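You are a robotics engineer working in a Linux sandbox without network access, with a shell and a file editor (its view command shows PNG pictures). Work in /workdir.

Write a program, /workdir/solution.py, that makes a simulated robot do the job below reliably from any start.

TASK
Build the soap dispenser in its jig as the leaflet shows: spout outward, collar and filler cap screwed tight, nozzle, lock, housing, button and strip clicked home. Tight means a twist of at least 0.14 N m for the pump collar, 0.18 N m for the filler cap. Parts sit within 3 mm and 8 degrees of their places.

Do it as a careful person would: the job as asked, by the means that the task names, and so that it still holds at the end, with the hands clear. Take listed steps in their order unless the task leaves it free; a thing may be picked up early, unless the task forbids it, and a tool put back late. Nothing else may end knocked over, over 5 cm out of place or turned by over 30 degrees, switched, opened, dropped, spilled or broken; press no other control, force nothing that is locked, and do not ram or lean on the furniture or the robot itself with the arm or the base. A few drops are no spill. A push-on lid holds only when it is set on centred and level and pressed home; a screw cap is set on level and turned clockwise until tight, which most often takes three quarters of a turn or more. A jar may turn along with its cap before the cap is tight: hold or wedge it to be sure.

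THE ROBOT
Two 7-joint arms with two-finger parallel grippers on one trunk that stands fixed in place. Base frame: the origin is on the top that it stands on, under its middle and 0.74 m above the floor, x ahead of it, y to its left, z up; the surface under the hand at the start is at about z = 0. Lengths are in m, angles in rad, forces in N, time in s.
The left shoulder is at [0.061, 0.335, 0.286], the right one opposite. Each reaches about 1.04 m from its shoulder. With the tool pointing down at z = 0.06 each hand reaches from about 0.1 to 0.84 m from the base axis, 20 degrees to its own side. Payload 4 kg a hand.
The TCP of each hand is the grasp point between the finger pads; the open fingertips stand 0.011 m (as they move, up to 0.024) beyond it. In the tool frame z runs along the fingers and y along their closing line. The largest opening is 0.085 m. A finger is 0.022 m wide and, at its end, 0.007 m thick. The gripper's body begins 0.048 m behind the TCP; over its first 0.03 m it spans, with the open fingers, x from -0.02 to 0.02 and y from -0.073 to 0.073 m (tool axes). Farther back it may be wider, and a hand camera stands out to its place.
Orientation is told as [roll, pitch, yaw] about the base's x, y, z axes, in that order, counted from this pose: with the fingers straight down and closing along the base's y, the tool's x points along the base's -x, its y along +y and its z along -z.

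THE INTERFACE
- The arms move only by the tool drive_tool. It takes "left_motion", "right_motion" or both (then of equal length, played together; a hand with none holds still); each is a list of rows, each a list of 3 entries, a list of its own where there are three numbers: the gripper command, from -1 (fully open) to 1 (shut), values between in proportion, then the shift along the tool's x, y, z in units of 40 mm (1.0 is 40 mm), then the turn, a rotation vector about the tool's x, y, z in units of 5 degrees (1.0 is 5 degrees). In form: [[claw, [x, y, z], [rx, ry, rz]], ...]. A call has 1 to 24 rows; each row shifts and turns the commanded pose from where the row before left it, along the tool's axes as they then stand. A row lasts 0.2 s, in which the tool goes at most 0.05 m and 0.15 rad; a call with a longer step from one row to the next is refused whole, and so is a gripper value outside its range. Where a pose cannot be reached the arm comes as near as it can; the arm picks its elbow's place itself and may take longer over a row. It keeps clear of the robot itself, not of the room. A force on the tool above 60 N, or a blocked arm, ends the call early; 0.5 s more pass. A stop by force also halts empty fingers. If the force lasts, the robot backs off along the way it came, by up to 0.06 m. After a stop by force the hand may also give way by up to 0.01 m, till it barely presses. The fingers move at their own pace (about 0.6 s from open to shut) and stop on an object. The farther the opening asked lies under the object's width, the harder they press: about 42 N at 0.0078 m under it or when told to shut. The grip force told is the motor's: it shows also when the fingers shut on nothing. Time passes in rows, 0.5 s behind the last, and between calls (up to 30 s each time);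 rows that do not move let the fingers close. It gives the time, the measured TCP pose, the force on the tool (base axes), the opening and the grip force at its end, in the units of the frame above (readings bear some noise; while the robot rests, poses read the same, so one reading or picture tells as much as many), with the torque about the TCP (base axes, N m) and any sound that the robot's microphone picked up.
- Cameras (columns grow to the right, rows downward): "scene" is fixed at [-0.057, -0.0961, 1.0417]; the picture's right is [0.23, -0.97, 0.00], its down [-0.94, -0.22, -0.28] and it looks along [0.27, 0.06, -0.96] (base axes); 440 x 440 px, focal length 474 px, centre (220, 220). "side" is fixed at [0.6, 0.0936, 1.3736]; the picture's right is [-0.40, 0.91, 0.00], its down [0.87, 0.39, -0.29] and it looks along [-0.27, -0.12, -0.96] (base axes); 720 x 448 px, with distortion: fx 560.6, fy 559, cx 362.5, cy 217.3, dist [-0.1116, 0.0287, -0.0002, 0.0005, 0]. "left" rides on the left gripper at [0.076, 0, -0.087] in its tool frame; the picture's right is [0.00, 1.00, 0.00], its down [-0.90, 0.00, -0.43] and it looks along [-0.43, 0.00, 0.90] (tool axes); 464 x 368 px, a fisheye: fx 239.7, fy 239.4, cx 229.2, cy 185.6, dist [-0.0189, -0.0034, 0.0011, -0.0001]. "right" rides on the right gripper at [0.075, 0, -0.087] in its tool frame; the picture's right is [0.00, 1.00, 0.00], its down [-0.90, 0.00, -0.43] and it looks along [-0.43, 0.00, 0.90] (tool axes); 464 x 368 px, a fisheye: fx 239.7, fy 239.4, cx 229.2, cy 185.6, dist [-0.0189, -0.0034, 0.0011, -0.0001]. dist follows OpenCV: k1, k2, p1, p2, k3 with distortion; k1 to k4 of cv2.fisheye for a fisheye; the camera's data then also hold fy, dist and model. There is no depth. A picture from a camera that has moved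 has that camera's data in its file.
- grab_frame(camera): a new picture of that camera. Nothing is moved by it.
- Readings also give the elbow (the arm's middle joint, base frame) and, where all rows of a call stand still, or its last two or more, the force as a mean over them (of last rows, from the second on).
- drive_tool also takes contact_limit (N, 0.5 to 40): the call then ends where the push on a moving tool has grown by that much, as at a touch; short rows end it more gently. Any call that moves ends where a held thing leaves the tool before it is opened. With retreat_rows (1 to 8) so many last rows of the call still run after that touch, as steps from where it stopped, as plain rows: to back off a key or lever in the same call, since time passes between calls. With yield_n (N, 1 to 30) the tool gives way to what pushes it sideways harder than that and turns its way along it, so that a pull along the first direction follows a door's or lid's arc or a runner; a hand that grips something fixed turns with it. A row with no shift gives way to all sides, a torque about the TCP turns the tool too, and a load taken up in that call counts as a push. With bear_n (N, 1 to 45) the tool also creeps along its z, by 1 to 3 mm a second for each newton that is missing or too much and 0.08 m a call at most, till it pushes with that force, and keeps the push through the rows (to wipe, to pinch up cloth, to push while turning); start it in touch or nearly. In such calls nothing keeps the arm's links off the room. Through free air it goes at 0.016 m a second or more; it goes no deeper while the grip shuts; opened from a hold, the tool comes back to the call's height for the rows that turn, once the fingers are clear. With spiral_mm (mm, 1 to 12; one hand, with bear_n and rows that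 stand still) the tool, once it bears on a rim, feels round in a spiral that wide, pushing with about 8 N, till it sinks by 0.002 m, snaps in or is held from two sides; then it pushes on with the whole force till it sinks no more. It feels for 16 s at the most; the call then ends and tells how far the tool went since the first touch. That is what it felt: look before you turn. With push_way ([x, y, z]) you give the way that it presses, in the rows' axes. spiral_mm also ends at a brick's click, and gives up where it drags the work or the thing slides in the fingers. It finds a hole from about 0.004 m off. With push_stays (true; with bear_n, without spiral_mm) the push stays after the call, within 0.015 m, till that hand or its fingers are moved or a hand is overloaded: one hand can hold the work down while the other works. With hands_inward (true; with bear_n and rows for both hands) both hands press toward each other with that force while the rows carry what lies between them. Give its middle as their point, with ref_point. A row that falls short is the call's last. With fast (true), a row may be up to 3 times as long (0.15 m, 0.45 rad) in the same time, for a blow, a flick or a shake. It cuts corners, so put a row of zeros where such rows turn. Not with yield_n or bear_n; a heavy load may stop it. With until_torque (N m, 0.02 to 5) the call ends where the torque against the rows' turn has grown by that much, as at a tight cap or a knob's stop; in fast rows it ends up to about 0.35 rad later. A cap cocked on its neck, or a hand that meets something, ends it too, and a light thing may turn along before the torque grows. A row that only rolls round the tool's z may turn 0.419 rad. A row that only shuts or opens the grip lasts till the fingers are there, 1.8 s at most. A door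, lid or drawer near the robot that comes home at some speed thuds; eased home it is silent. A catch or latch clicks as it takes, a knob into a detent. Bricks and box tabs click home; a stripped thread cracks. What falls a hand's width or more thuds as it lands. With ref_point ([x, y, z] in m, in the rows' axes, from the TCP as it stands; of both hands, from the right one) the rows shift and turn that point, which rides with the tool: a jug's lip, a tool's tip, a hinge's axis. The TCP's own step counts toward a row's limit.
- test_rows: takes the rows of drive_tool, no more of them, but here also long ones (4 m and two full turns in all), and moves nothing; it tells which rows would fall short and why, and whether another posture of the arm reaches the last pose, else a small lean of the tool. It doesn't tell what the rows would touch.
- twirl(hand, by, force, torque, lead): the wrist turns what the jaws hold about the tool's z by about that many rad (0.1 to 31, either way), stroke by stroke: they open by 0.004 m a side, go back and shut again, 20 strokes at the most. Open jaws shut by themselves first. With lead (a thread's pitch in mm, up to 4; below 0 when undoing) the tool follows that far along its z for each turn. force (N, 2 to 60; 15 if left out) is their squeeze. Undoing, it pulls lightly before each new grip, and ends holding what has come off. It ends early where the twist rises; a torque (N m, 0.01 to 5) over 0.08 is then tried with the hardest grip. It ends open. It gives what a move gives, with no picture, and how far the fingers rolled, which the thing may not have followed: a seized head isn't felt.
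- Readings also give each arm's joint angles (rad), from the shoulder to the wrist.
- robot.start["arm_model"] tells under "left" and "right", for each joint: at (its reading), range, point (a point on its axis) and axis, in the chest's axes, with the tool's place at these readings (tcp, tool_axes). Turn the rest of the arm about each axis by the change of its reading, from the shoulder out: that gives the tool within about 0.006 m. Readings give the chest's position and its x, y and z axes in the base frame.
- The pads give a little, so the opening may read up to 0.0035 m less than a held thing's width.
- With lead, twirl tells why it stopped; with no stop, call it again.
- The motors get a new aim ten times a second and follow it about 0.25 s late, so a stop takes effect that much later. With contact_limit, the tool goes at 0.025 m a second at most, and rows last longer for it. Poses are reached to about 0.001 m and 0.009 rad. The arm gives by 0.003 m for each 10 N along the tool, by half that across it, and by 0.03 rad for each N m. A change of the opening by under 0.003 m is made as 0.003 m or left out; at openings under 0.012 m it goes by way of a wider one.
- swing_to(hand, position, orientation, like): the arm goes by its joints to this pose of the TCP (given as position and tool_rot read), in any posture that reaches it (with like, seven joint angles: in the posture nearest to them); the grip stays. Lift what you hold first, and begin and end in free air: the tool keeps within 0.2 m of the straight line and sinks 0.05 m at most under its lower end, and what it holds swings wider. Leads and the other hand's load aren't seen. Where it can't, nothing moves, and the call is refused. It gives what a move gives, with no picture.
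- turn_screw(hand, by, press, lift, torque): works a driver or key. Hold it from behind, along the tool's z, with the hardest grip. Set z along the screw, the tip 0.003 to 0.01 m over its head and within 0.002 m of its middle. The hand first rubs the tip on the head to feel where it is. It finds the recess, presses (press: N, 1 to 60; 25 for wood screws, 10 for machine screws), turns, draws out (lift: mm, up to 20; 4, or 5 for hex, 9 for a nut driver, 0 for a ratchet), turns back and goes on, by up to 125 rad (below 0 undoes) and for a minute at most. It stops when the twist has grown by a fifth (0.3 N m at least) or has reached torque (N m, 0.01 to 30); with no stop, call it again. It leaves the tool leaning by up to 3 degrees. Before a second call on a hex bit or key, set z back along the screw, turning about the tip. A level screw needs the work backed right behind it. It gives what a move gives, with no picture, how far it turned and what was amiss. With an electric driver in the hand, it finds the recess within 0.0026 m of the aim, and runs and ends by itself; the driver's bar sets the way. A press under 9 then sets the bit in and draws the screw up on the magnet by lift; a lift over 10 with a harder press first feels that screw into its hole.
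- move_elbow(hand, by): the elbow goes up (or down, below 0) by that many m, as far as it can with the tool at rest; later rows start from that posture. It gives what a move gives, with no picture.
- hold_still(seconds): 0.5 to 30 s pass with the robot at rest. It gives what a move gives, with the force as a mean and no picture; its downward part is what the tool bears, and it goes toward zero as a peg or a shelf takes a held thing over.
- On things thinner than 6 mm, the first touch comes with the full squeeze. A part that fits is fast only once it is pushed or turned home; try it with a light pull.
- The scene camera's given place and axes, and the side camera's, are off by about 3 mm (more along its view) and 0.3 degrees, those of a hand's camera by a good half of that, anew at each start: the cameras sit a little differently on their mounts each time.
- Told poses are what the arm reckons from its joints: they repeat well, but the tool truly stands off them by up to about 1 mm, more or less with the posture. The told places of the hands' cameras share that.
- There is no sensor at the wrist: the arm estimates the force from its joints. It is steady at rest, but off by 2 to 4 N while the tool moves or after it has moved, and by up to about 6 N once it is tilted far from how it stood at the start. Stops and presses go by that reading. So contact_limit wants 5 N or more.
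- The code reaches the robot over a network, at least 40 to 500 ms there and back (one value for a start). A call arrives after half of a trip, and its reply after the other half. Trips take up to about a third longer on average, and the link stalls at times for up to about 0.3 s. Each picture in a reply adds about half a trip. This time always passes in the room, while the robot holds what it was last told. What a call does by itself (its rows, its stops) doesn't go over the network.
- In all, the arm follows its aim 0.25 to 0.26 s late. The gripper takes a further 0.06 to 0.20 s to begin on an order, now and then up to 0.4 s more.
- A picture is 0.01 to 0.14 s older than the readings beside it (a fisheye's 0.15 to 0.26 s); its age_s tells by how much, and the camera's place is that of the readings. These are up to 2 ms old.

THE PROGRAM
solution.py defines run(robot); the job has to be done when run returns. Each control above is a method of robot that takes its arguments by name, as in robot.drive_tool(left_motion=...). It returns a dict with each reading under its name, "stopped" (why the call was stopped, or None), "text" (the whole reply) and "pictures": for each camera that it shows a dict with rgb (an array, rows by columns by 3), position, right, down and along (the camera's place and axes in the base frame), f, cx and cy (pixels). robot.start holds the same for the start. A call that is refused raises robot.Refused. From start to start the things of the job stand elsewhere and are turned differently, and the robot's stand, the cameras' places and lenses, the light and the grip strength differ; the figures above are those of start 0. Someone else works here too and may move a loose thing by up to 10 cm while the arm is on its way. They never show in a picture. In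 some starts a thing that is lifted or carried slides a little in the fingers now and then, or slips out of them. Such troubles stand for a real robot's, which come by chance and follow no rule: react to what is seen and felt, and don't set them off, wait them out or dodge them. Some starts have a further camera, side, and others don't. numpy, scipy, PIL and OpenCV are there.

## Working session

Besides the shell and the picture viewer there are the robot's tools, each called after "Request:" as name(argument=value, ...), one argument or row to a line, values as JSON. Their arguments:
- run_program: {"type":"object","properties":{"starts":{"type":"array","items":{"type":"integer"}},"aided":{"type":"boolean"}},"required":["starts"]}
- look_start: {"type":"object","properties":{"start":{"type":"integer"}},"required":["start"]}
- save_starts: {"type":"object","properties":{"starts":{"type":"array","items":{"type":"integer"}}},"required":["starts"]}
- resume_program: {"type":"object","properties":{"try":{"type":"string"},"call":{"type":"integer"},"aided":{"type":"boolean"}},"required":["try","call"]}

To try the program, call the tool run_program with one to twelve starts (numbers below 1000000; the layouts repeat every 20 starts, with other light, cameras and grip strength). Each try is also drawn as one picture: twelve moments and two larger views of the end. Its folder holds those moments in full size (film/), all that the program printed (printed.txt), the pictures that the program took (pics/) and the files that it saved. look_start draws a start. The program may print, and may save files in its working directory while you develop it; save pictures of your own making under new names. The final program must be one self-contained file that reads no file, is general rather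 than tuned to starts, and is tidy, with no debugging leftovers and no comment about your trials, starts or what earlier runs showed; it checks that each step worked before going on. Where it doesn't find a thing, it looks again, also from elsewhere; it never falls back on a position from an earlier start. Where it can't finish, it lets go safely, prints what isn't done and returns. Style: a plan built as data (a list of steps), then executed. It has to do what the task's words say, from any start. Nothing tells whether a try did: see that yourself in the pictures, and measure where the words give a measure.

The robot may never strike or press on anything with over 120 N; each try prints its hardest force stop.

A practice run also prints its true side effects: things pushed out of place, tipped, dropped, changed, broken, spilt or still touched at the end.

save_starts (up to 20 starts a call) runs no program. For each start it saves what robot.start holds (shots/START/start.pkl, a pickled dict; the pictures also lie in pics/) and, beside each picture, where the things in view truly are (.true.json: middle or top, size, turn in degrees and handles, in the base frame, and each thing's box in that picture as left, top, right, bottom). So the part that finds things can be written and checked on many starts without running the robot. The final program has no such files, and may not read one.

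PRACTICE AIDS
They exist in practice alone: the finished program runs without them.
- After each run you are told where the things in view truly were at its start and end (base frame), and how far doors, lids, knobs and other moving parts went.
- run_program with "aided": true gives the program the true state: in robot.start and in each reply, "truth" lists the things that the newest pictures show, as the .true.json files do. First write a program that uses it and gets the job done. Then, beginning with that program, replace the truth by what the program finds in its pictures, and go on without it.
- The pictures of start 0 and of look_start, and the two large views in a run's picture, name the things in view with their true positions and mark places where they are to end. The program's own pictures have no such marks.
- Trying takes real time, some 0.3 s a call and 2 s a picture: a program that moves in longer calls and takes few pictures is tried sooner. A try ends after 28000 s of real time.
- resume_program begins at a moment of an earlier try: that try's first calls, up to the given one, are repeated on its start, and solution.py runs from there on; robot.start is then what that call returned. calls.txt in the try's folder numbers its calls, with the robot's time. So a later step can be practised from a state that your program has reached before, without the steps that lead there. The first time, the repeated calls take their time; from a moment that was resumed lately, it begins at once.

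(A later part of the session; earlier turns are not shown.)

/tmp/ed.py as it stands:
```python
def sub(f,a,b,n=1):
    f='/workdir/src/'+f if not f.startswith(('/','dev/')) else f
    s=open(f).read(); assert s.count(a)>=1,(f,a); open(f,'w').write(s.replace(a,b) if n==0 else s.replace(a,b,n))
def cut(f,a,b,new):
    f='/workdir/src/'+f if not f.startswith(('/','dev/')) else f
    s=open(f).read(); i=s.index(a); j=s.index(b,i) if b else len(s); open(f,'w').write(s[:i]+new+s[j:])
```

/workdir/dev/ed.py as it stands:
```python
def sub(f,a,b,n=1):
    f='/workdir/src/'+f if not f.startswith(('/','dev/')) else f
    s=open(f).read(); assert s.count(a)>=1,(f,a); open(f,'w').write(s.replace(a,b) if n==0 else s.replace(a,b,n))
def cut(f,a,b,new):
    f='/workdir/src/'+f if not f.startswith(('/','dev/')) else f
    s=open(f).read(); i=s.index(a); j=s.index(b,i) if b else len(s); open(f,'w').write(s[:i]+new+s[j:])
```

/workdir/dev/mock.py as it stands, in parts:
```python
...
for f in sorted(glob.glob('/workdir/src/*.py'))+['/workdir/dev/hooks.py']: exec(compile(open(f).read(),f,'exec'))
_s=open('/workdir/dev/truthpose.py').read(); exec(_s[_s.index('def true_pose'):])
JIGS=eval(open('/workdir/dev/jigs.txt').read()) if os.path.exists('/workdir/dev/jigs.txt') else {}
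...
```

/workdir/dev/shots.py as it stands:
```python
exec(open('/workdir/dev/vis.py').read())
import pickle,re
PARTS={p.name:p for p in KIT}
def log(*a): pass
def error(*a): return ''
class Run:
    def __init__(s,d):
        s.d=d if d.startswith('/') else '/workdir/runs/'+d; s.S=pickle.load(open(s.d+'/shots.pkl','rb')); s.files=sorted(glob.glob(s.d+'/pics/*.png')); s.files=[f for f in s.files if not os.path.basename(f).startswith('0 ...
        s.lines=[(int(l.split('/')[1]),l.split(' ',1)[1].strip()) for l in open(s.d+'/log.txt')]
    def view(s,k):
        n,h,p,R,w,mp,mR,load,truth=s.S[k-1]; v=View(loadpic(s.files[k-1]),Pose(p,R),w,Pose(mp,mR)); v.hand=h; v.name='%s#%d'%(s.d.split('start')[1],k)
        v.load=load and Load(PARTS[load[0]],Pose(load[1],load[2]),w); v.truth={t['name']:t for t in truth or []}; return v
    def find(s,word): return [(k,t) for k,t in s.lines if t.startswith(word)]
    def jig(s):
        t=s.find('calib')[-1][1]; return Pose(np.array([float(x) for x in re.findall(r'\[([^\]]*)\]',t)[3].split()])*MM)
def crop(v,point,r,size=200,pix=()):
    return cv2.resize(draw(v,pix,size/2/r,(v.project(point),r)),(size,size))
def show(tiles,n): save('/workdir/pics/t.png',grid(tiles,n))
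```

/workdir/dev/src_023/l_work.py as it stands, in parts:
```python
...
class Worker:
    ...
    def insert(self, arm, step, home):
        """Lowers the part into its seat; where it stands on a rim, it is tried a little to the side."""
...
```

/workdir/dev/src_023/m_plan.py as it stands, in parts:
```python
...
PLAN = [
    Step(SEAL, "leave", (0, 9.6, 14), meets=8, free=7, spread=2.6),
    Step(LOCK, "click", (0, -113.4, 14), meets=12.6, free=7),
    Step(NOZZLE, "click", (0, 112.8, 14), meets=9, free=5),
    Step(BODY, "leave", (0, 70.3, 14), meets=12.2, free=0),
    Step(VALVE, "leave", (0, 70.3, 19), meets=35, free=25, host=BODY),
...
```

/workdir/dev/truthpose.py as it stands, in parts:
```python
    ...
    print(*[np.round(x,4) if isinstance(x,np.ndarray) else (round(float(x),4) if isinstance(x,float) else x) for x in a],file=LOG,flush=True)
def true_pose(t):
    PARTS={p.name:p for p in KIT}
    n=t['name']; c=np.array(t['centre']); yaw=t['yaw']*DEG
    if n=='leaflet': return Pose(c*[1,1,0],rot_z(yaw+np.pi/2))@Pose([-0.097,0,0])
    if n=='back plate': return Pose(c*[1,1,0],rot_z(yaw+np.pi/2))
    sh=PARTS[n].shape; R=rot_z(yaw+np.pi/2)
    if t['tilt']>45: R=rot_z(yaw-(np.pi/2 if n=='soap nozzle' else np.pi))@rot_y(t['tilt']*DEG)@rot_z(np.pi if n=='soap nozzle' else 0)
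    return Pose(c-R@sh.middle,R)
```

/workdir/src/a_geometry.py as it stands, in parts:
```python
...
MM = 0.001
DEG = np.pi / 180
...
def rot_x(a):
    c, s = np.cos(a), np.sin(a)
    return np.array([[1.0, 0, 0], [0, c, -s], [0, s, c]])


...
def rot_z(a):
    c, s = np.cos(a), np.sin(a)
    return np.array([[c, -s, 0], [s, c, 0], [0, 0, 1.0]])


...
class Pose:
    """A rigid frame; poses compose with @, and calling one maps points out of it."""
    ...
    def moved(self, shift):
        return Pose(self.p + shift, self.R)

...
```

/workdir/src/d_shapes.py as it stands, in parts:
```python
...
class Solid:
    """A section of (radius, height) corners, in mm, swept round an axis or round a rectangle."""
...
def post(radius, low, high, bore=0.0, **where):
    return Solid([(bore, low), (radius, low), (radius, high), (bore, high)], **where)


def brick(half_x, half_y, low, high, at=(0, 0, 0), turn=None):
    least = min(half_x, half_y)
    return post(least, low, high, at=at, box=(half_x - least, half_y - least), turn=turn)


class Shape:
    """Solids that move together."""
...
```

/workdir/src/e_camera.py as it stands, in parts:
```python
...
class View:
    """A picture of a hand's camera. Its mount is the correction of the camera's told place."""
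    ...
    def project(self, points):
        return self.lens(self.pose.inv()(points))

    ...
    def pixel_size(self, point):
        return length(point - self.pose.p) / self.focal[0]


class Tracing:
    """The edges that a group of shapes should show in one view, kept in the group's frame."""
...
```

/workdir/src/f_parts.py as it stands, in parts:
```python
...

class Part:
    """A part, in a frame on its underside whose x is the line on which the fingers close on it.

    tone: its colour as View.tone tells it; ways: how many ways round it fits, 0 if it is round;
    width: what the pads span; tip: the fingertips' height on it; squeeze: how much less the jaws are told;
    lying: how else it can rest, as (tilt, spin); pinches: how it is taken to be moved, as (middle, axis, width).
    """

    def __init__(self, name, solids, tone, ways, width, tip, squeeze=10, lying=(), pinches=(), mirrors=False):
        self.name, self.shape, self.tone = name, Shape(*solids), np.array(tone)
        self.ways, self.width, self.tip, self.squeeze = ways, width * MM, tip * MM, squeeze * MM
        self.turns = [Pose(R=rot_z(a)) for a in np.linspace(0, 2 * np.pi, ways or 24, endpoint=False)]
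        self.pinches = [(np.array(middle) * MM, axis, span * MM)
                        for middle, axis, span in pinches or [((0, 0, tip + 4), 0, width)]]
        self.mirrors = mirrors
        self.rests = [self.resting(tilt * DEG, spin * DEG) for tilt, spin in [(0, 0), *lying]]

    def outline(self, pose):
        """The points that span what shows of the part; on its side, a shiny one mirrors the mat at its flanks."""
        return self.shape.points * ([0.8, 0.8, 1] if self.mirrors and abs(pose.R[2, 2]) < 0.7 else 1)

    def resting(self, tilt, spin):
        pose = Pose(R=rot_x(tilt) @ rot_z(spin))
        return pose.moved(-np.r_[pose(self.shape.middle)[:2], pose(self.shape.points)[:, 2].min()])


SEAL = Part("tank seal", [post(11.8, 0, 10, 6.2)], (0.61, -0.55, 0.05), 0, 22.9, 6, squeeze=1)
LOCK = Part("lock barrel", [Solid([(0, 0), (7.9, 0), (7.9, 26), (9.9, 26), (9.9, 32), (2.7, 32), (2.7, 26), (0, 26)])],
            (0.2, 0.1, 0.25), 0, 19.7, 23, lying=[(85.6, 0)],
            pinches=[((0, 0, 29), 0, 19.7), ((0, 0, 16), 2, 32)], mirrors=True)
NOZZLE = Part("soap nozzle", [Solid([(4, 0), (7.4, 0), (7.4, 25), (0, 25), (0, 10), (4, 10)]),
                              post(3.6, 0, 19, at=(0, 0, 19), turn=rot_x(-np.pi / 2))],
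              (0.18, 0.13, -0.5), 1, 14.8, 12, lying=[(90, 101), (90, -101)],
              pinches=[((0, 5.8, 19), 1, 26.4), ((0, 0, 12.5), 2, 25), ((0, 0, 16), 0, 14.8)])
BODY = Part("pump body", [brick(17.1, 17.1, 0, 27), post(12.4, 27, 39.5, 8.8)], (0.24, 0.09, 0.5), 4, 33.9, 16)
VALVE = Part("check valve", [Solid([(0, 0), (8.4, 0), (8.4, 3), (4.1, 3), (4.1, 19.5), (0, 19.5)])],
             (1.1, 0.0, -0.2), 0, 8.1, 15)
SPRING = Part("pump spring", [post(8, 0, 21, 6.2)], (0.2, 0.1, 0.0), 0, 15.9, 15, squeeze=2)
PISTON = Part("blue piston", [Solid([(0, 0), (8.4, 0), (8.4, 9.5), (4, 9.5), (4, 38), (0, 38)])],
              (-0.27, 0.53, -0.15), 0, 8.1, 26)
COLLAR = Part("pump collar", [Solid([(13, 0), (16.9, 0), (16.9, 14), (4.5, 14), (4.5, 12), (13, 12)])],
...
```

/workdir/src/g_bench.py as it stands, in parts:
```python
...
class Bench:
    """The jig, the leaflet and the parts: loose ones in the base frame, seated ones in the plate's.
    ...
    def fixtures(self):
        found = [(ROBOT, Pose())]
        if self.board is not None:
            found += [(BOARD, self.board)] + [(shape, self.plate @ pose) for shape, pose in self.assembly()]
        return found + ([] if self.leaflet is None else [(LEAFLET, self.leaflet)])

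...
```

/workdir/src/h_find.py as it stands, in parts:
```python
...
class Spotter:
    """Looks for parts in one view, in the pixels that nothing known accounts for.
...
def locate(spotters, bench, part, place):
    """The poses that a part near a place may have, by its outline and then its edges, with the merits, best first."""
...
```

View /workdir/pics/t.png

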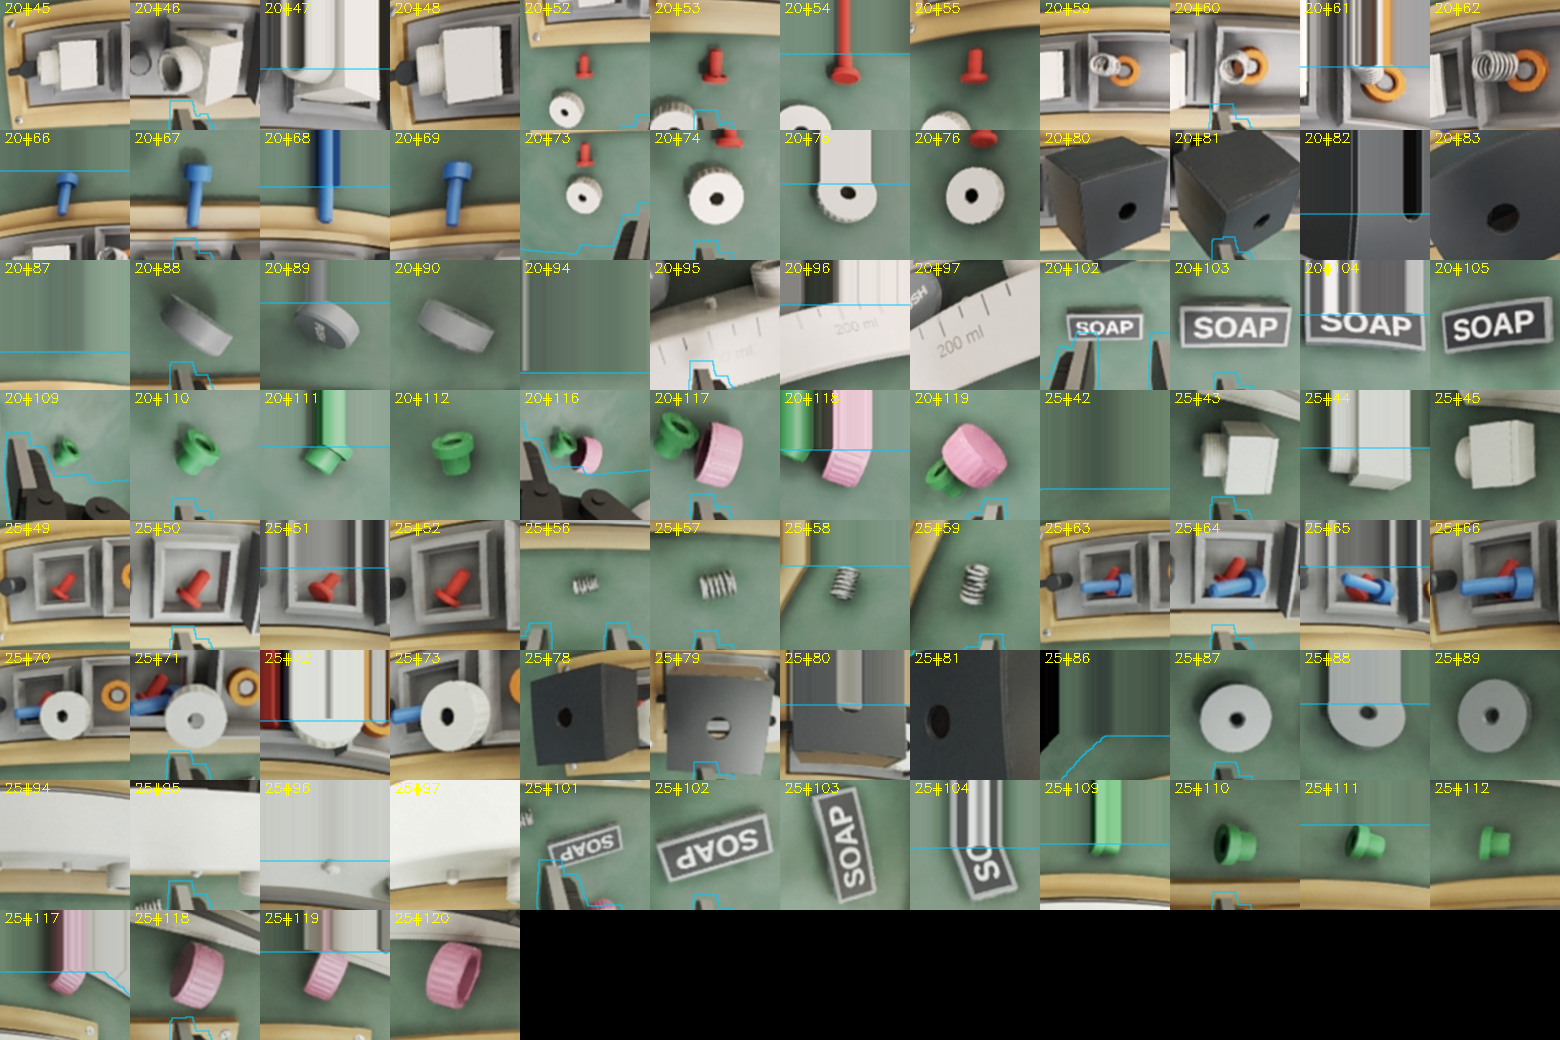

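```bash
cd /workdir; python3 - <<'E'
import sys; sys.path.insert(0,'/workdir/dev')
from ed import *
cut('f_parts.py','class Part:',None,'''class Part:
    """A part, in a frame on its underside whose x is the line on which the fingers close on it.

    tone: its colour as View.tone tells it; ways: how many ways round it fits, 0 if it is round;
    width: what the pads span; tip: the fingertips' height on it; squeeze: how much less the jaws are told;
    lying: how else it may be laid out, as (tilt, spin); reversible: whether it fits either way up;
    pinches: how it is taken to be moved, the best way first, as (middle, axis, width).
    """

    def __init__(self, name, solids, tone, ways, width, tip, squeeze=10, lying=(), pinches=(),
                 reversible=False, mirrors=False):
        self.name, self.shape, self.tone = name, Shape(*solids), np.array(tone)
        self.ways, self.width, self.tip, self.squeeze = ways, width * MM, tip * MM, squeeze * MM
        self.turns = [Pose(R=rot_z(a)) for a in np.linspace(0, 2 * np.pi, ways or 24, endpoint=False)]
        self.pinches = [(np.array(middle) * MM, axis, span * MM)
                        for middle, axis, span in pinches or [((0, 0, tip + 4), 0, width)]]
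        self.reversible, self.mirrors = reversible, mirrors
        self.rests = [self.resting(tilt * DEG, spin * DEG) for tilt, spin in [(0, 0), *lying]]

    def outline(self, pose):
        """The points that span what shows of the part; on its side, a shiny one mirrors the mat at its flanks."""
        return self.shape.points * ([0.8, 0.8, 1] if self.mirrors and abs(pose.R[2, 2]) < 0.7 else 1)

    def resting(self, tilt, spin):
        pose = Pose(R=rot_x(tilt) @ rot_z(spin))
        return pose.moved(-np.r_[pose(self.shape.middle)[:2], pose(self.shape.points)[:, 2].min()])


SEAL = Part("tank seal", [post(11.8, 0, 10, 6.2)], (0.61, -0.55, 0.05), 0, 22.9, 6, squeeze=1,
            pinches=[((0, 0, 8), 0, 22.9), ((0, 0, 5), 2, 10)], reversible=True)
LOCK = Part("lock barrel", [Solid([(0, 0), (7.9, 0), (7.9, 26), (9.9, 26), (9.9, 32), (2.7, 32), (2.7, 26), (0, 26)])],
            (0.2, 0.1, 0.25), 0, 19.7, 23, lying=[(85.6, 0)],
            pinches=[((0, 0, 29), 0, 19.7), ((0, 0, 16), 2, 32), ((0, 0, 13), 0, 15.8)], mirrors=True)
NOZZLE = Part("soap nozzle", [Solid([(4, 0), (7.4, 0), (7.4, 25), (0, 25), (0, 10), (4, 10)]),
                              post(3.6, 0, 19, at=(0, 0, 19), turn=rot_x(-np.pi / 2))],
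              (0.18, 0.13, -0.5), 1, 14.8, 12, lying=[(90, 101), (90, -101)],
              pinches=[((0, 5.8, 19), 1, 26.4), ((0, 0, 12.5), 2, 25), ((0, 0, 16), 0, 14.8)])
BODY = Part("pump body", [brick(17.1, 17.1, 0, 27), post(12.4, 27, 39.5, 8.8)], (0.24, 0.09, 0.5), 4, 33.9, 16,
            pinches=[((0, 0, 18), 0, 33.9), ((0, 0, 35), 0, 24.8), ((0, 0, 8), 0, 33.9)])
VALVE = Part("check valve", [Solid([(0, 0), (8.4, 0), (8.4, 3), (4.1, 3), (4.1, 19.5), (0, 19.5)])],
             (1.1, 0.0, -0.2), 0, 8.1, 15, pinches=[((0, 0, 17), 0, 8.1), ((0, 0, 12), 0, 8.1), ((0, 0, 1.5), 0, 16.8)])
SPRING = Part("pump spring", [post(8, 0, 21, 6.2)], (0.2, 0.1, 0.0), 0, 15.9, 15, squeeze=2,
              pinches=[((0, 0, 15), 0, 15.9)], reversible=True)
PISTON = Part("blue piston", [Solid([(0, 0), (8.4, 0), (8.4, 9.5), (4, 9.5), (4, 38), (0, 38)])],
              (-0.27, 0.53, -0.15), 0, 8.1, 26, pinches=[((0, 0, 20), 0, 8.1), ((0, 0, 32), 0, 8.1), ((0, 0, 6), 0, 16.8)])
COLLAR = Part("pump collar", [Solid([(13, 0), (16.9, 0), (16.9, 14), (4.5, 14), (4.5, 12), (13, 12)])],
              (0.23, 0.11, 0.7), 0, 33.4, 3, pinches=[((0, 0, 7), 0, 33.4), ((0, 0, 7), 2, 14)])
HOUSING = Part("pump housing", [Solid([(26, 0), (29, 0), (29, 48), (0, 48), (0, 45), (26, 45)], box=(0, 0)),
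                                post(5.8, 44.9, 48.1)], (0.2, 0.16, -0.5), 4, 58, 33,
               pinches=[((0, 0, 26), 0, 58), ((0, 0, 37), 0, 58), ((0, 0, 14), 0, 58)])
BUTTON = Part("push button", [Solid([(4.3, 0), (22, 0), (22, 13.5), (20.6, 15), (0, 15), (0, 10), (4.3, 10)])],
              (0.21, 0.14, 0.3), 0, 43.5, 3, pinches=[((0, 0, 7), 0, 43.5), ((0, 0, 7.5), 2, 15)])
TANK = Part("soap tank", [brick(25.1, 62.7, 0, 39.5), post(13.5, 39.5, 55.5, 9.3, at=(0, -41.5, 0)),
                          post(2.6, 39.5, 44.5), post(2.6, 39.5, 44.5, at=(0, 45.3, 0))], (0.25, 0.11, 0.8), 1, 49.9, 24,
            pinches=[*[((0, y, 24), 0, 49.9) for y in (0, 25, -25)], ((0, -41.5, 51), 1, 27),
                     ((10, 22, 20), 2, 39.5), ((-10, 22, 20), 2, 39.5)])
STRIP = Part("front strip", [brick(14, 36, 0, 11), brick(11.3, 33.3, 10.8, 11.1)], (0.2, 0.15, 0.05), 2, 28.1, 3,
             pinches=[((0, 0, 6), 0, 28.1), ((0, 0, 6), 1, 72), ((0, 22, 6), 0, 28.1), ((0, 0, 5.5), 2, 11)])
SIEVE = Part("filler sieve", [Solid([(0, 0), (8.7, 0), (8.7, 14), (12.5, 14), (12.5, 21), (7.7, 21), (7, 3), (0, 3)])],
             (-0.33, -0.25, 0.05), 0, 24.6, 16, pinches=[((0, 0, 17.5), 0, 24.6), ((0, 0, 7), 0, 17.4)])
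CAP = Part("filler cap", [Solid([(14.5, 0), (18.1, 0), (18.1, 18), (0, 18), (0, 15), (14.5, 15)])],
           (0.49, 0.28, 0.67), 0, 35.7, 6, pinches=[((0, 0, 9), 0, 35.7), ((0, 0, 9), 2, 18)])
KIT = [SEAL, LOCK, NOZZLE, BODY, VALVE, SPRING, PISTON, COLLAR, HOUSING, BUTTON, TANK, STRIP, SIEVE, CAP]
''')
E
cat > /tmp/loc.py <<'E'
import sys,time
exec(open('/workdir/dev/shots.py').read())
_s=open('/workdir/dev/truthpose.py').read(); exec(_s[_s.index('def true_pose'):])
tiles=[]
for d in sys.argv[1].split(','):
    r=Run(d); B=Bench(); B.board=B.plate=r.jig()
    for st in PLAN[:3]: B.seated[st.part]=st.seat
    for k,t in r.find('DROPPED'):
        name=t[8:t.index(' ref')]; ref,now=map(int,re.findall(r'(?:ref|now) (\d+)',t))
        if len(sys.argv)>2 and name.split()[1] not in sys.argv[2:]: continue
        V=[r.view(j) for j in (now,now+1,now+2,now+3)]; part=PARTS[name]
        T=V[0].truth.get(name) or V[1].truth[name]; c=np.array(T['centre'])
        sp=[Spotter(V[0],B,r.view(ref))]+[Spotter(v,B) for v in V[1:]]
        t0=time.time(); F=locate(sp,B,part,c*[1,1,0]+[0.008,-0.006,0.015]); dt=time.time()-t0
        m,P=F[0]
        print(d[-2:],name.split()[1],'t%.1f'%dt,'err',np.round((P(part.shape.middle)-c)/MM,1),'tilt %s'%T['tilt'],' '.join('%.2f:%.0f'%(m,P.tilt/DEG) for m,P in F[:5]))
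        for v in (V[1],V[3]):
            tr=Tracing(v,P,[(part.shape,Pose())],B.fixtures()); tiles.append(crop(v,c,20+0.6*part.shape.size.max()/v.pixel_size(c),150,v.project(P(tr.points))))
show(tiles,10)
E
sed -i 's/^PARTS={p.name:p for p in KIT}/PARTS={p.name:p for p in KIT}/' dev/shots.py; python3 /tmp/loc.py 022_start20,022_start25
```

```text
20 body t1.7 err [  1.5  -1.9 -14.5] tilt 58 0.80:116 0.78:110 0.78:111 0.77:116 0.75:116
20 valve t0.8 err [-0.1  0.3  1.6] tilt 105 1.37:105 1.36:105 1.36:105 1.15:119 1.06:89
20 spring t0.7 err [  2.3   0.3 -20.5] tilt 19 1.07:141 1.07:15 1.07:39 1.05:27 1.04:155
20 piston t0.9 err [0.1 0.2 1.3] tilt 77 1.33:77 1.32:77 1.31:77 1.30:77 1.02:98
20 collar t0.9 err [0.1 0.1 0.7] tilt 0 1.58:1 1.58:1 1.58:1 1.58:1 1.58:1
20 housing t2.5 err [ -3.1   0.5 -13.9] tilt 41 0.72:32 0.72:32 0.65:148 0.64:148 0.62:33
20 button t0.5 err [ 0.1 -0.3  0.7] tilt 84 1.50:84 1.49:84 1.40:98 1.40:98 1.38:98
20 tank t1.0 err [-3.1 -1.  -3.6] tilt 90 1.15:179 1.15:179 0.69:2 0.63:1
20 strip t0.5 err [ 0.7  0.2 -0. ] tilt 0 1.55:3 1.55:3 1.53:178 1.53:178
20 sieve t0.9 err [0.5 0.1 0.1] tilt 76 1.37:76 1.36:76 1.36:76 1.36:76 0.91:11
20 cap t1.0 err [ 1.6  2.3 -1.7] tilt 89 0.85:18 0.84:27 0.84:27 0.82:29 0.81:162
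25 body t1.7 err [ 0.4 -0.1  4.3] tilt 90 0.89:43 0.89:43 0.78:165 0.78:165 0.78:162
25 valve t0.8 err [ 0.3  2.8 -4.8] tilt 105 0.83:44 0.74:54 0.73:60 0.73:156 0.71:37
25 spring t0.6 err [ 0.7 -0.9  0.5] tilt 90 1.35:91 1.35:89 1.35:91 1.35:89 1.34:92
25 piston t0.9 err [-2.  -9.7 -9.3] tilt 55 0.82:17 0.77:43 0.75:38 0.73:166 0.72:93
25 collar t0.9 err [-1.5  4.7 -7.5] tilt 9 0.69:16 0.64:29 0.61:32 0.59:162 0.59:33
25 housing t2.8 err [ 0.5  1.3 -2.7] tilt 7 0.81:4 0.79:3 0.74:26 0.74:26 0.73:49
25 button t0.7 err [0.1 0.3 0.1] tilt 180 1.46:179 1.46:179 1.46:179 1.46:179 1.46:179
25 tank t1.5 err [ 12.4  -2.8 -20.9] tilt 69 0.78:154 0.78:154 0.69:30 0.68:27 0.67:27
25 strip t0.9 err [ 0.3  0.1 -0.7] tilt 0 1.57:178 1.57:178 1.57:178 1.57:2 1.57:2
25 sieve t0.9 err [ 1.  -0.2  1. ] tilt 76 1.37:77 1.36:77 1.36:77 0.97:42 0.94:9
25 cap t0.8 err [ 31.4 -40.  -11.1] tilt 89 0.18:9 0.14:3 0.12:9 0.11:176 0.11:3
```

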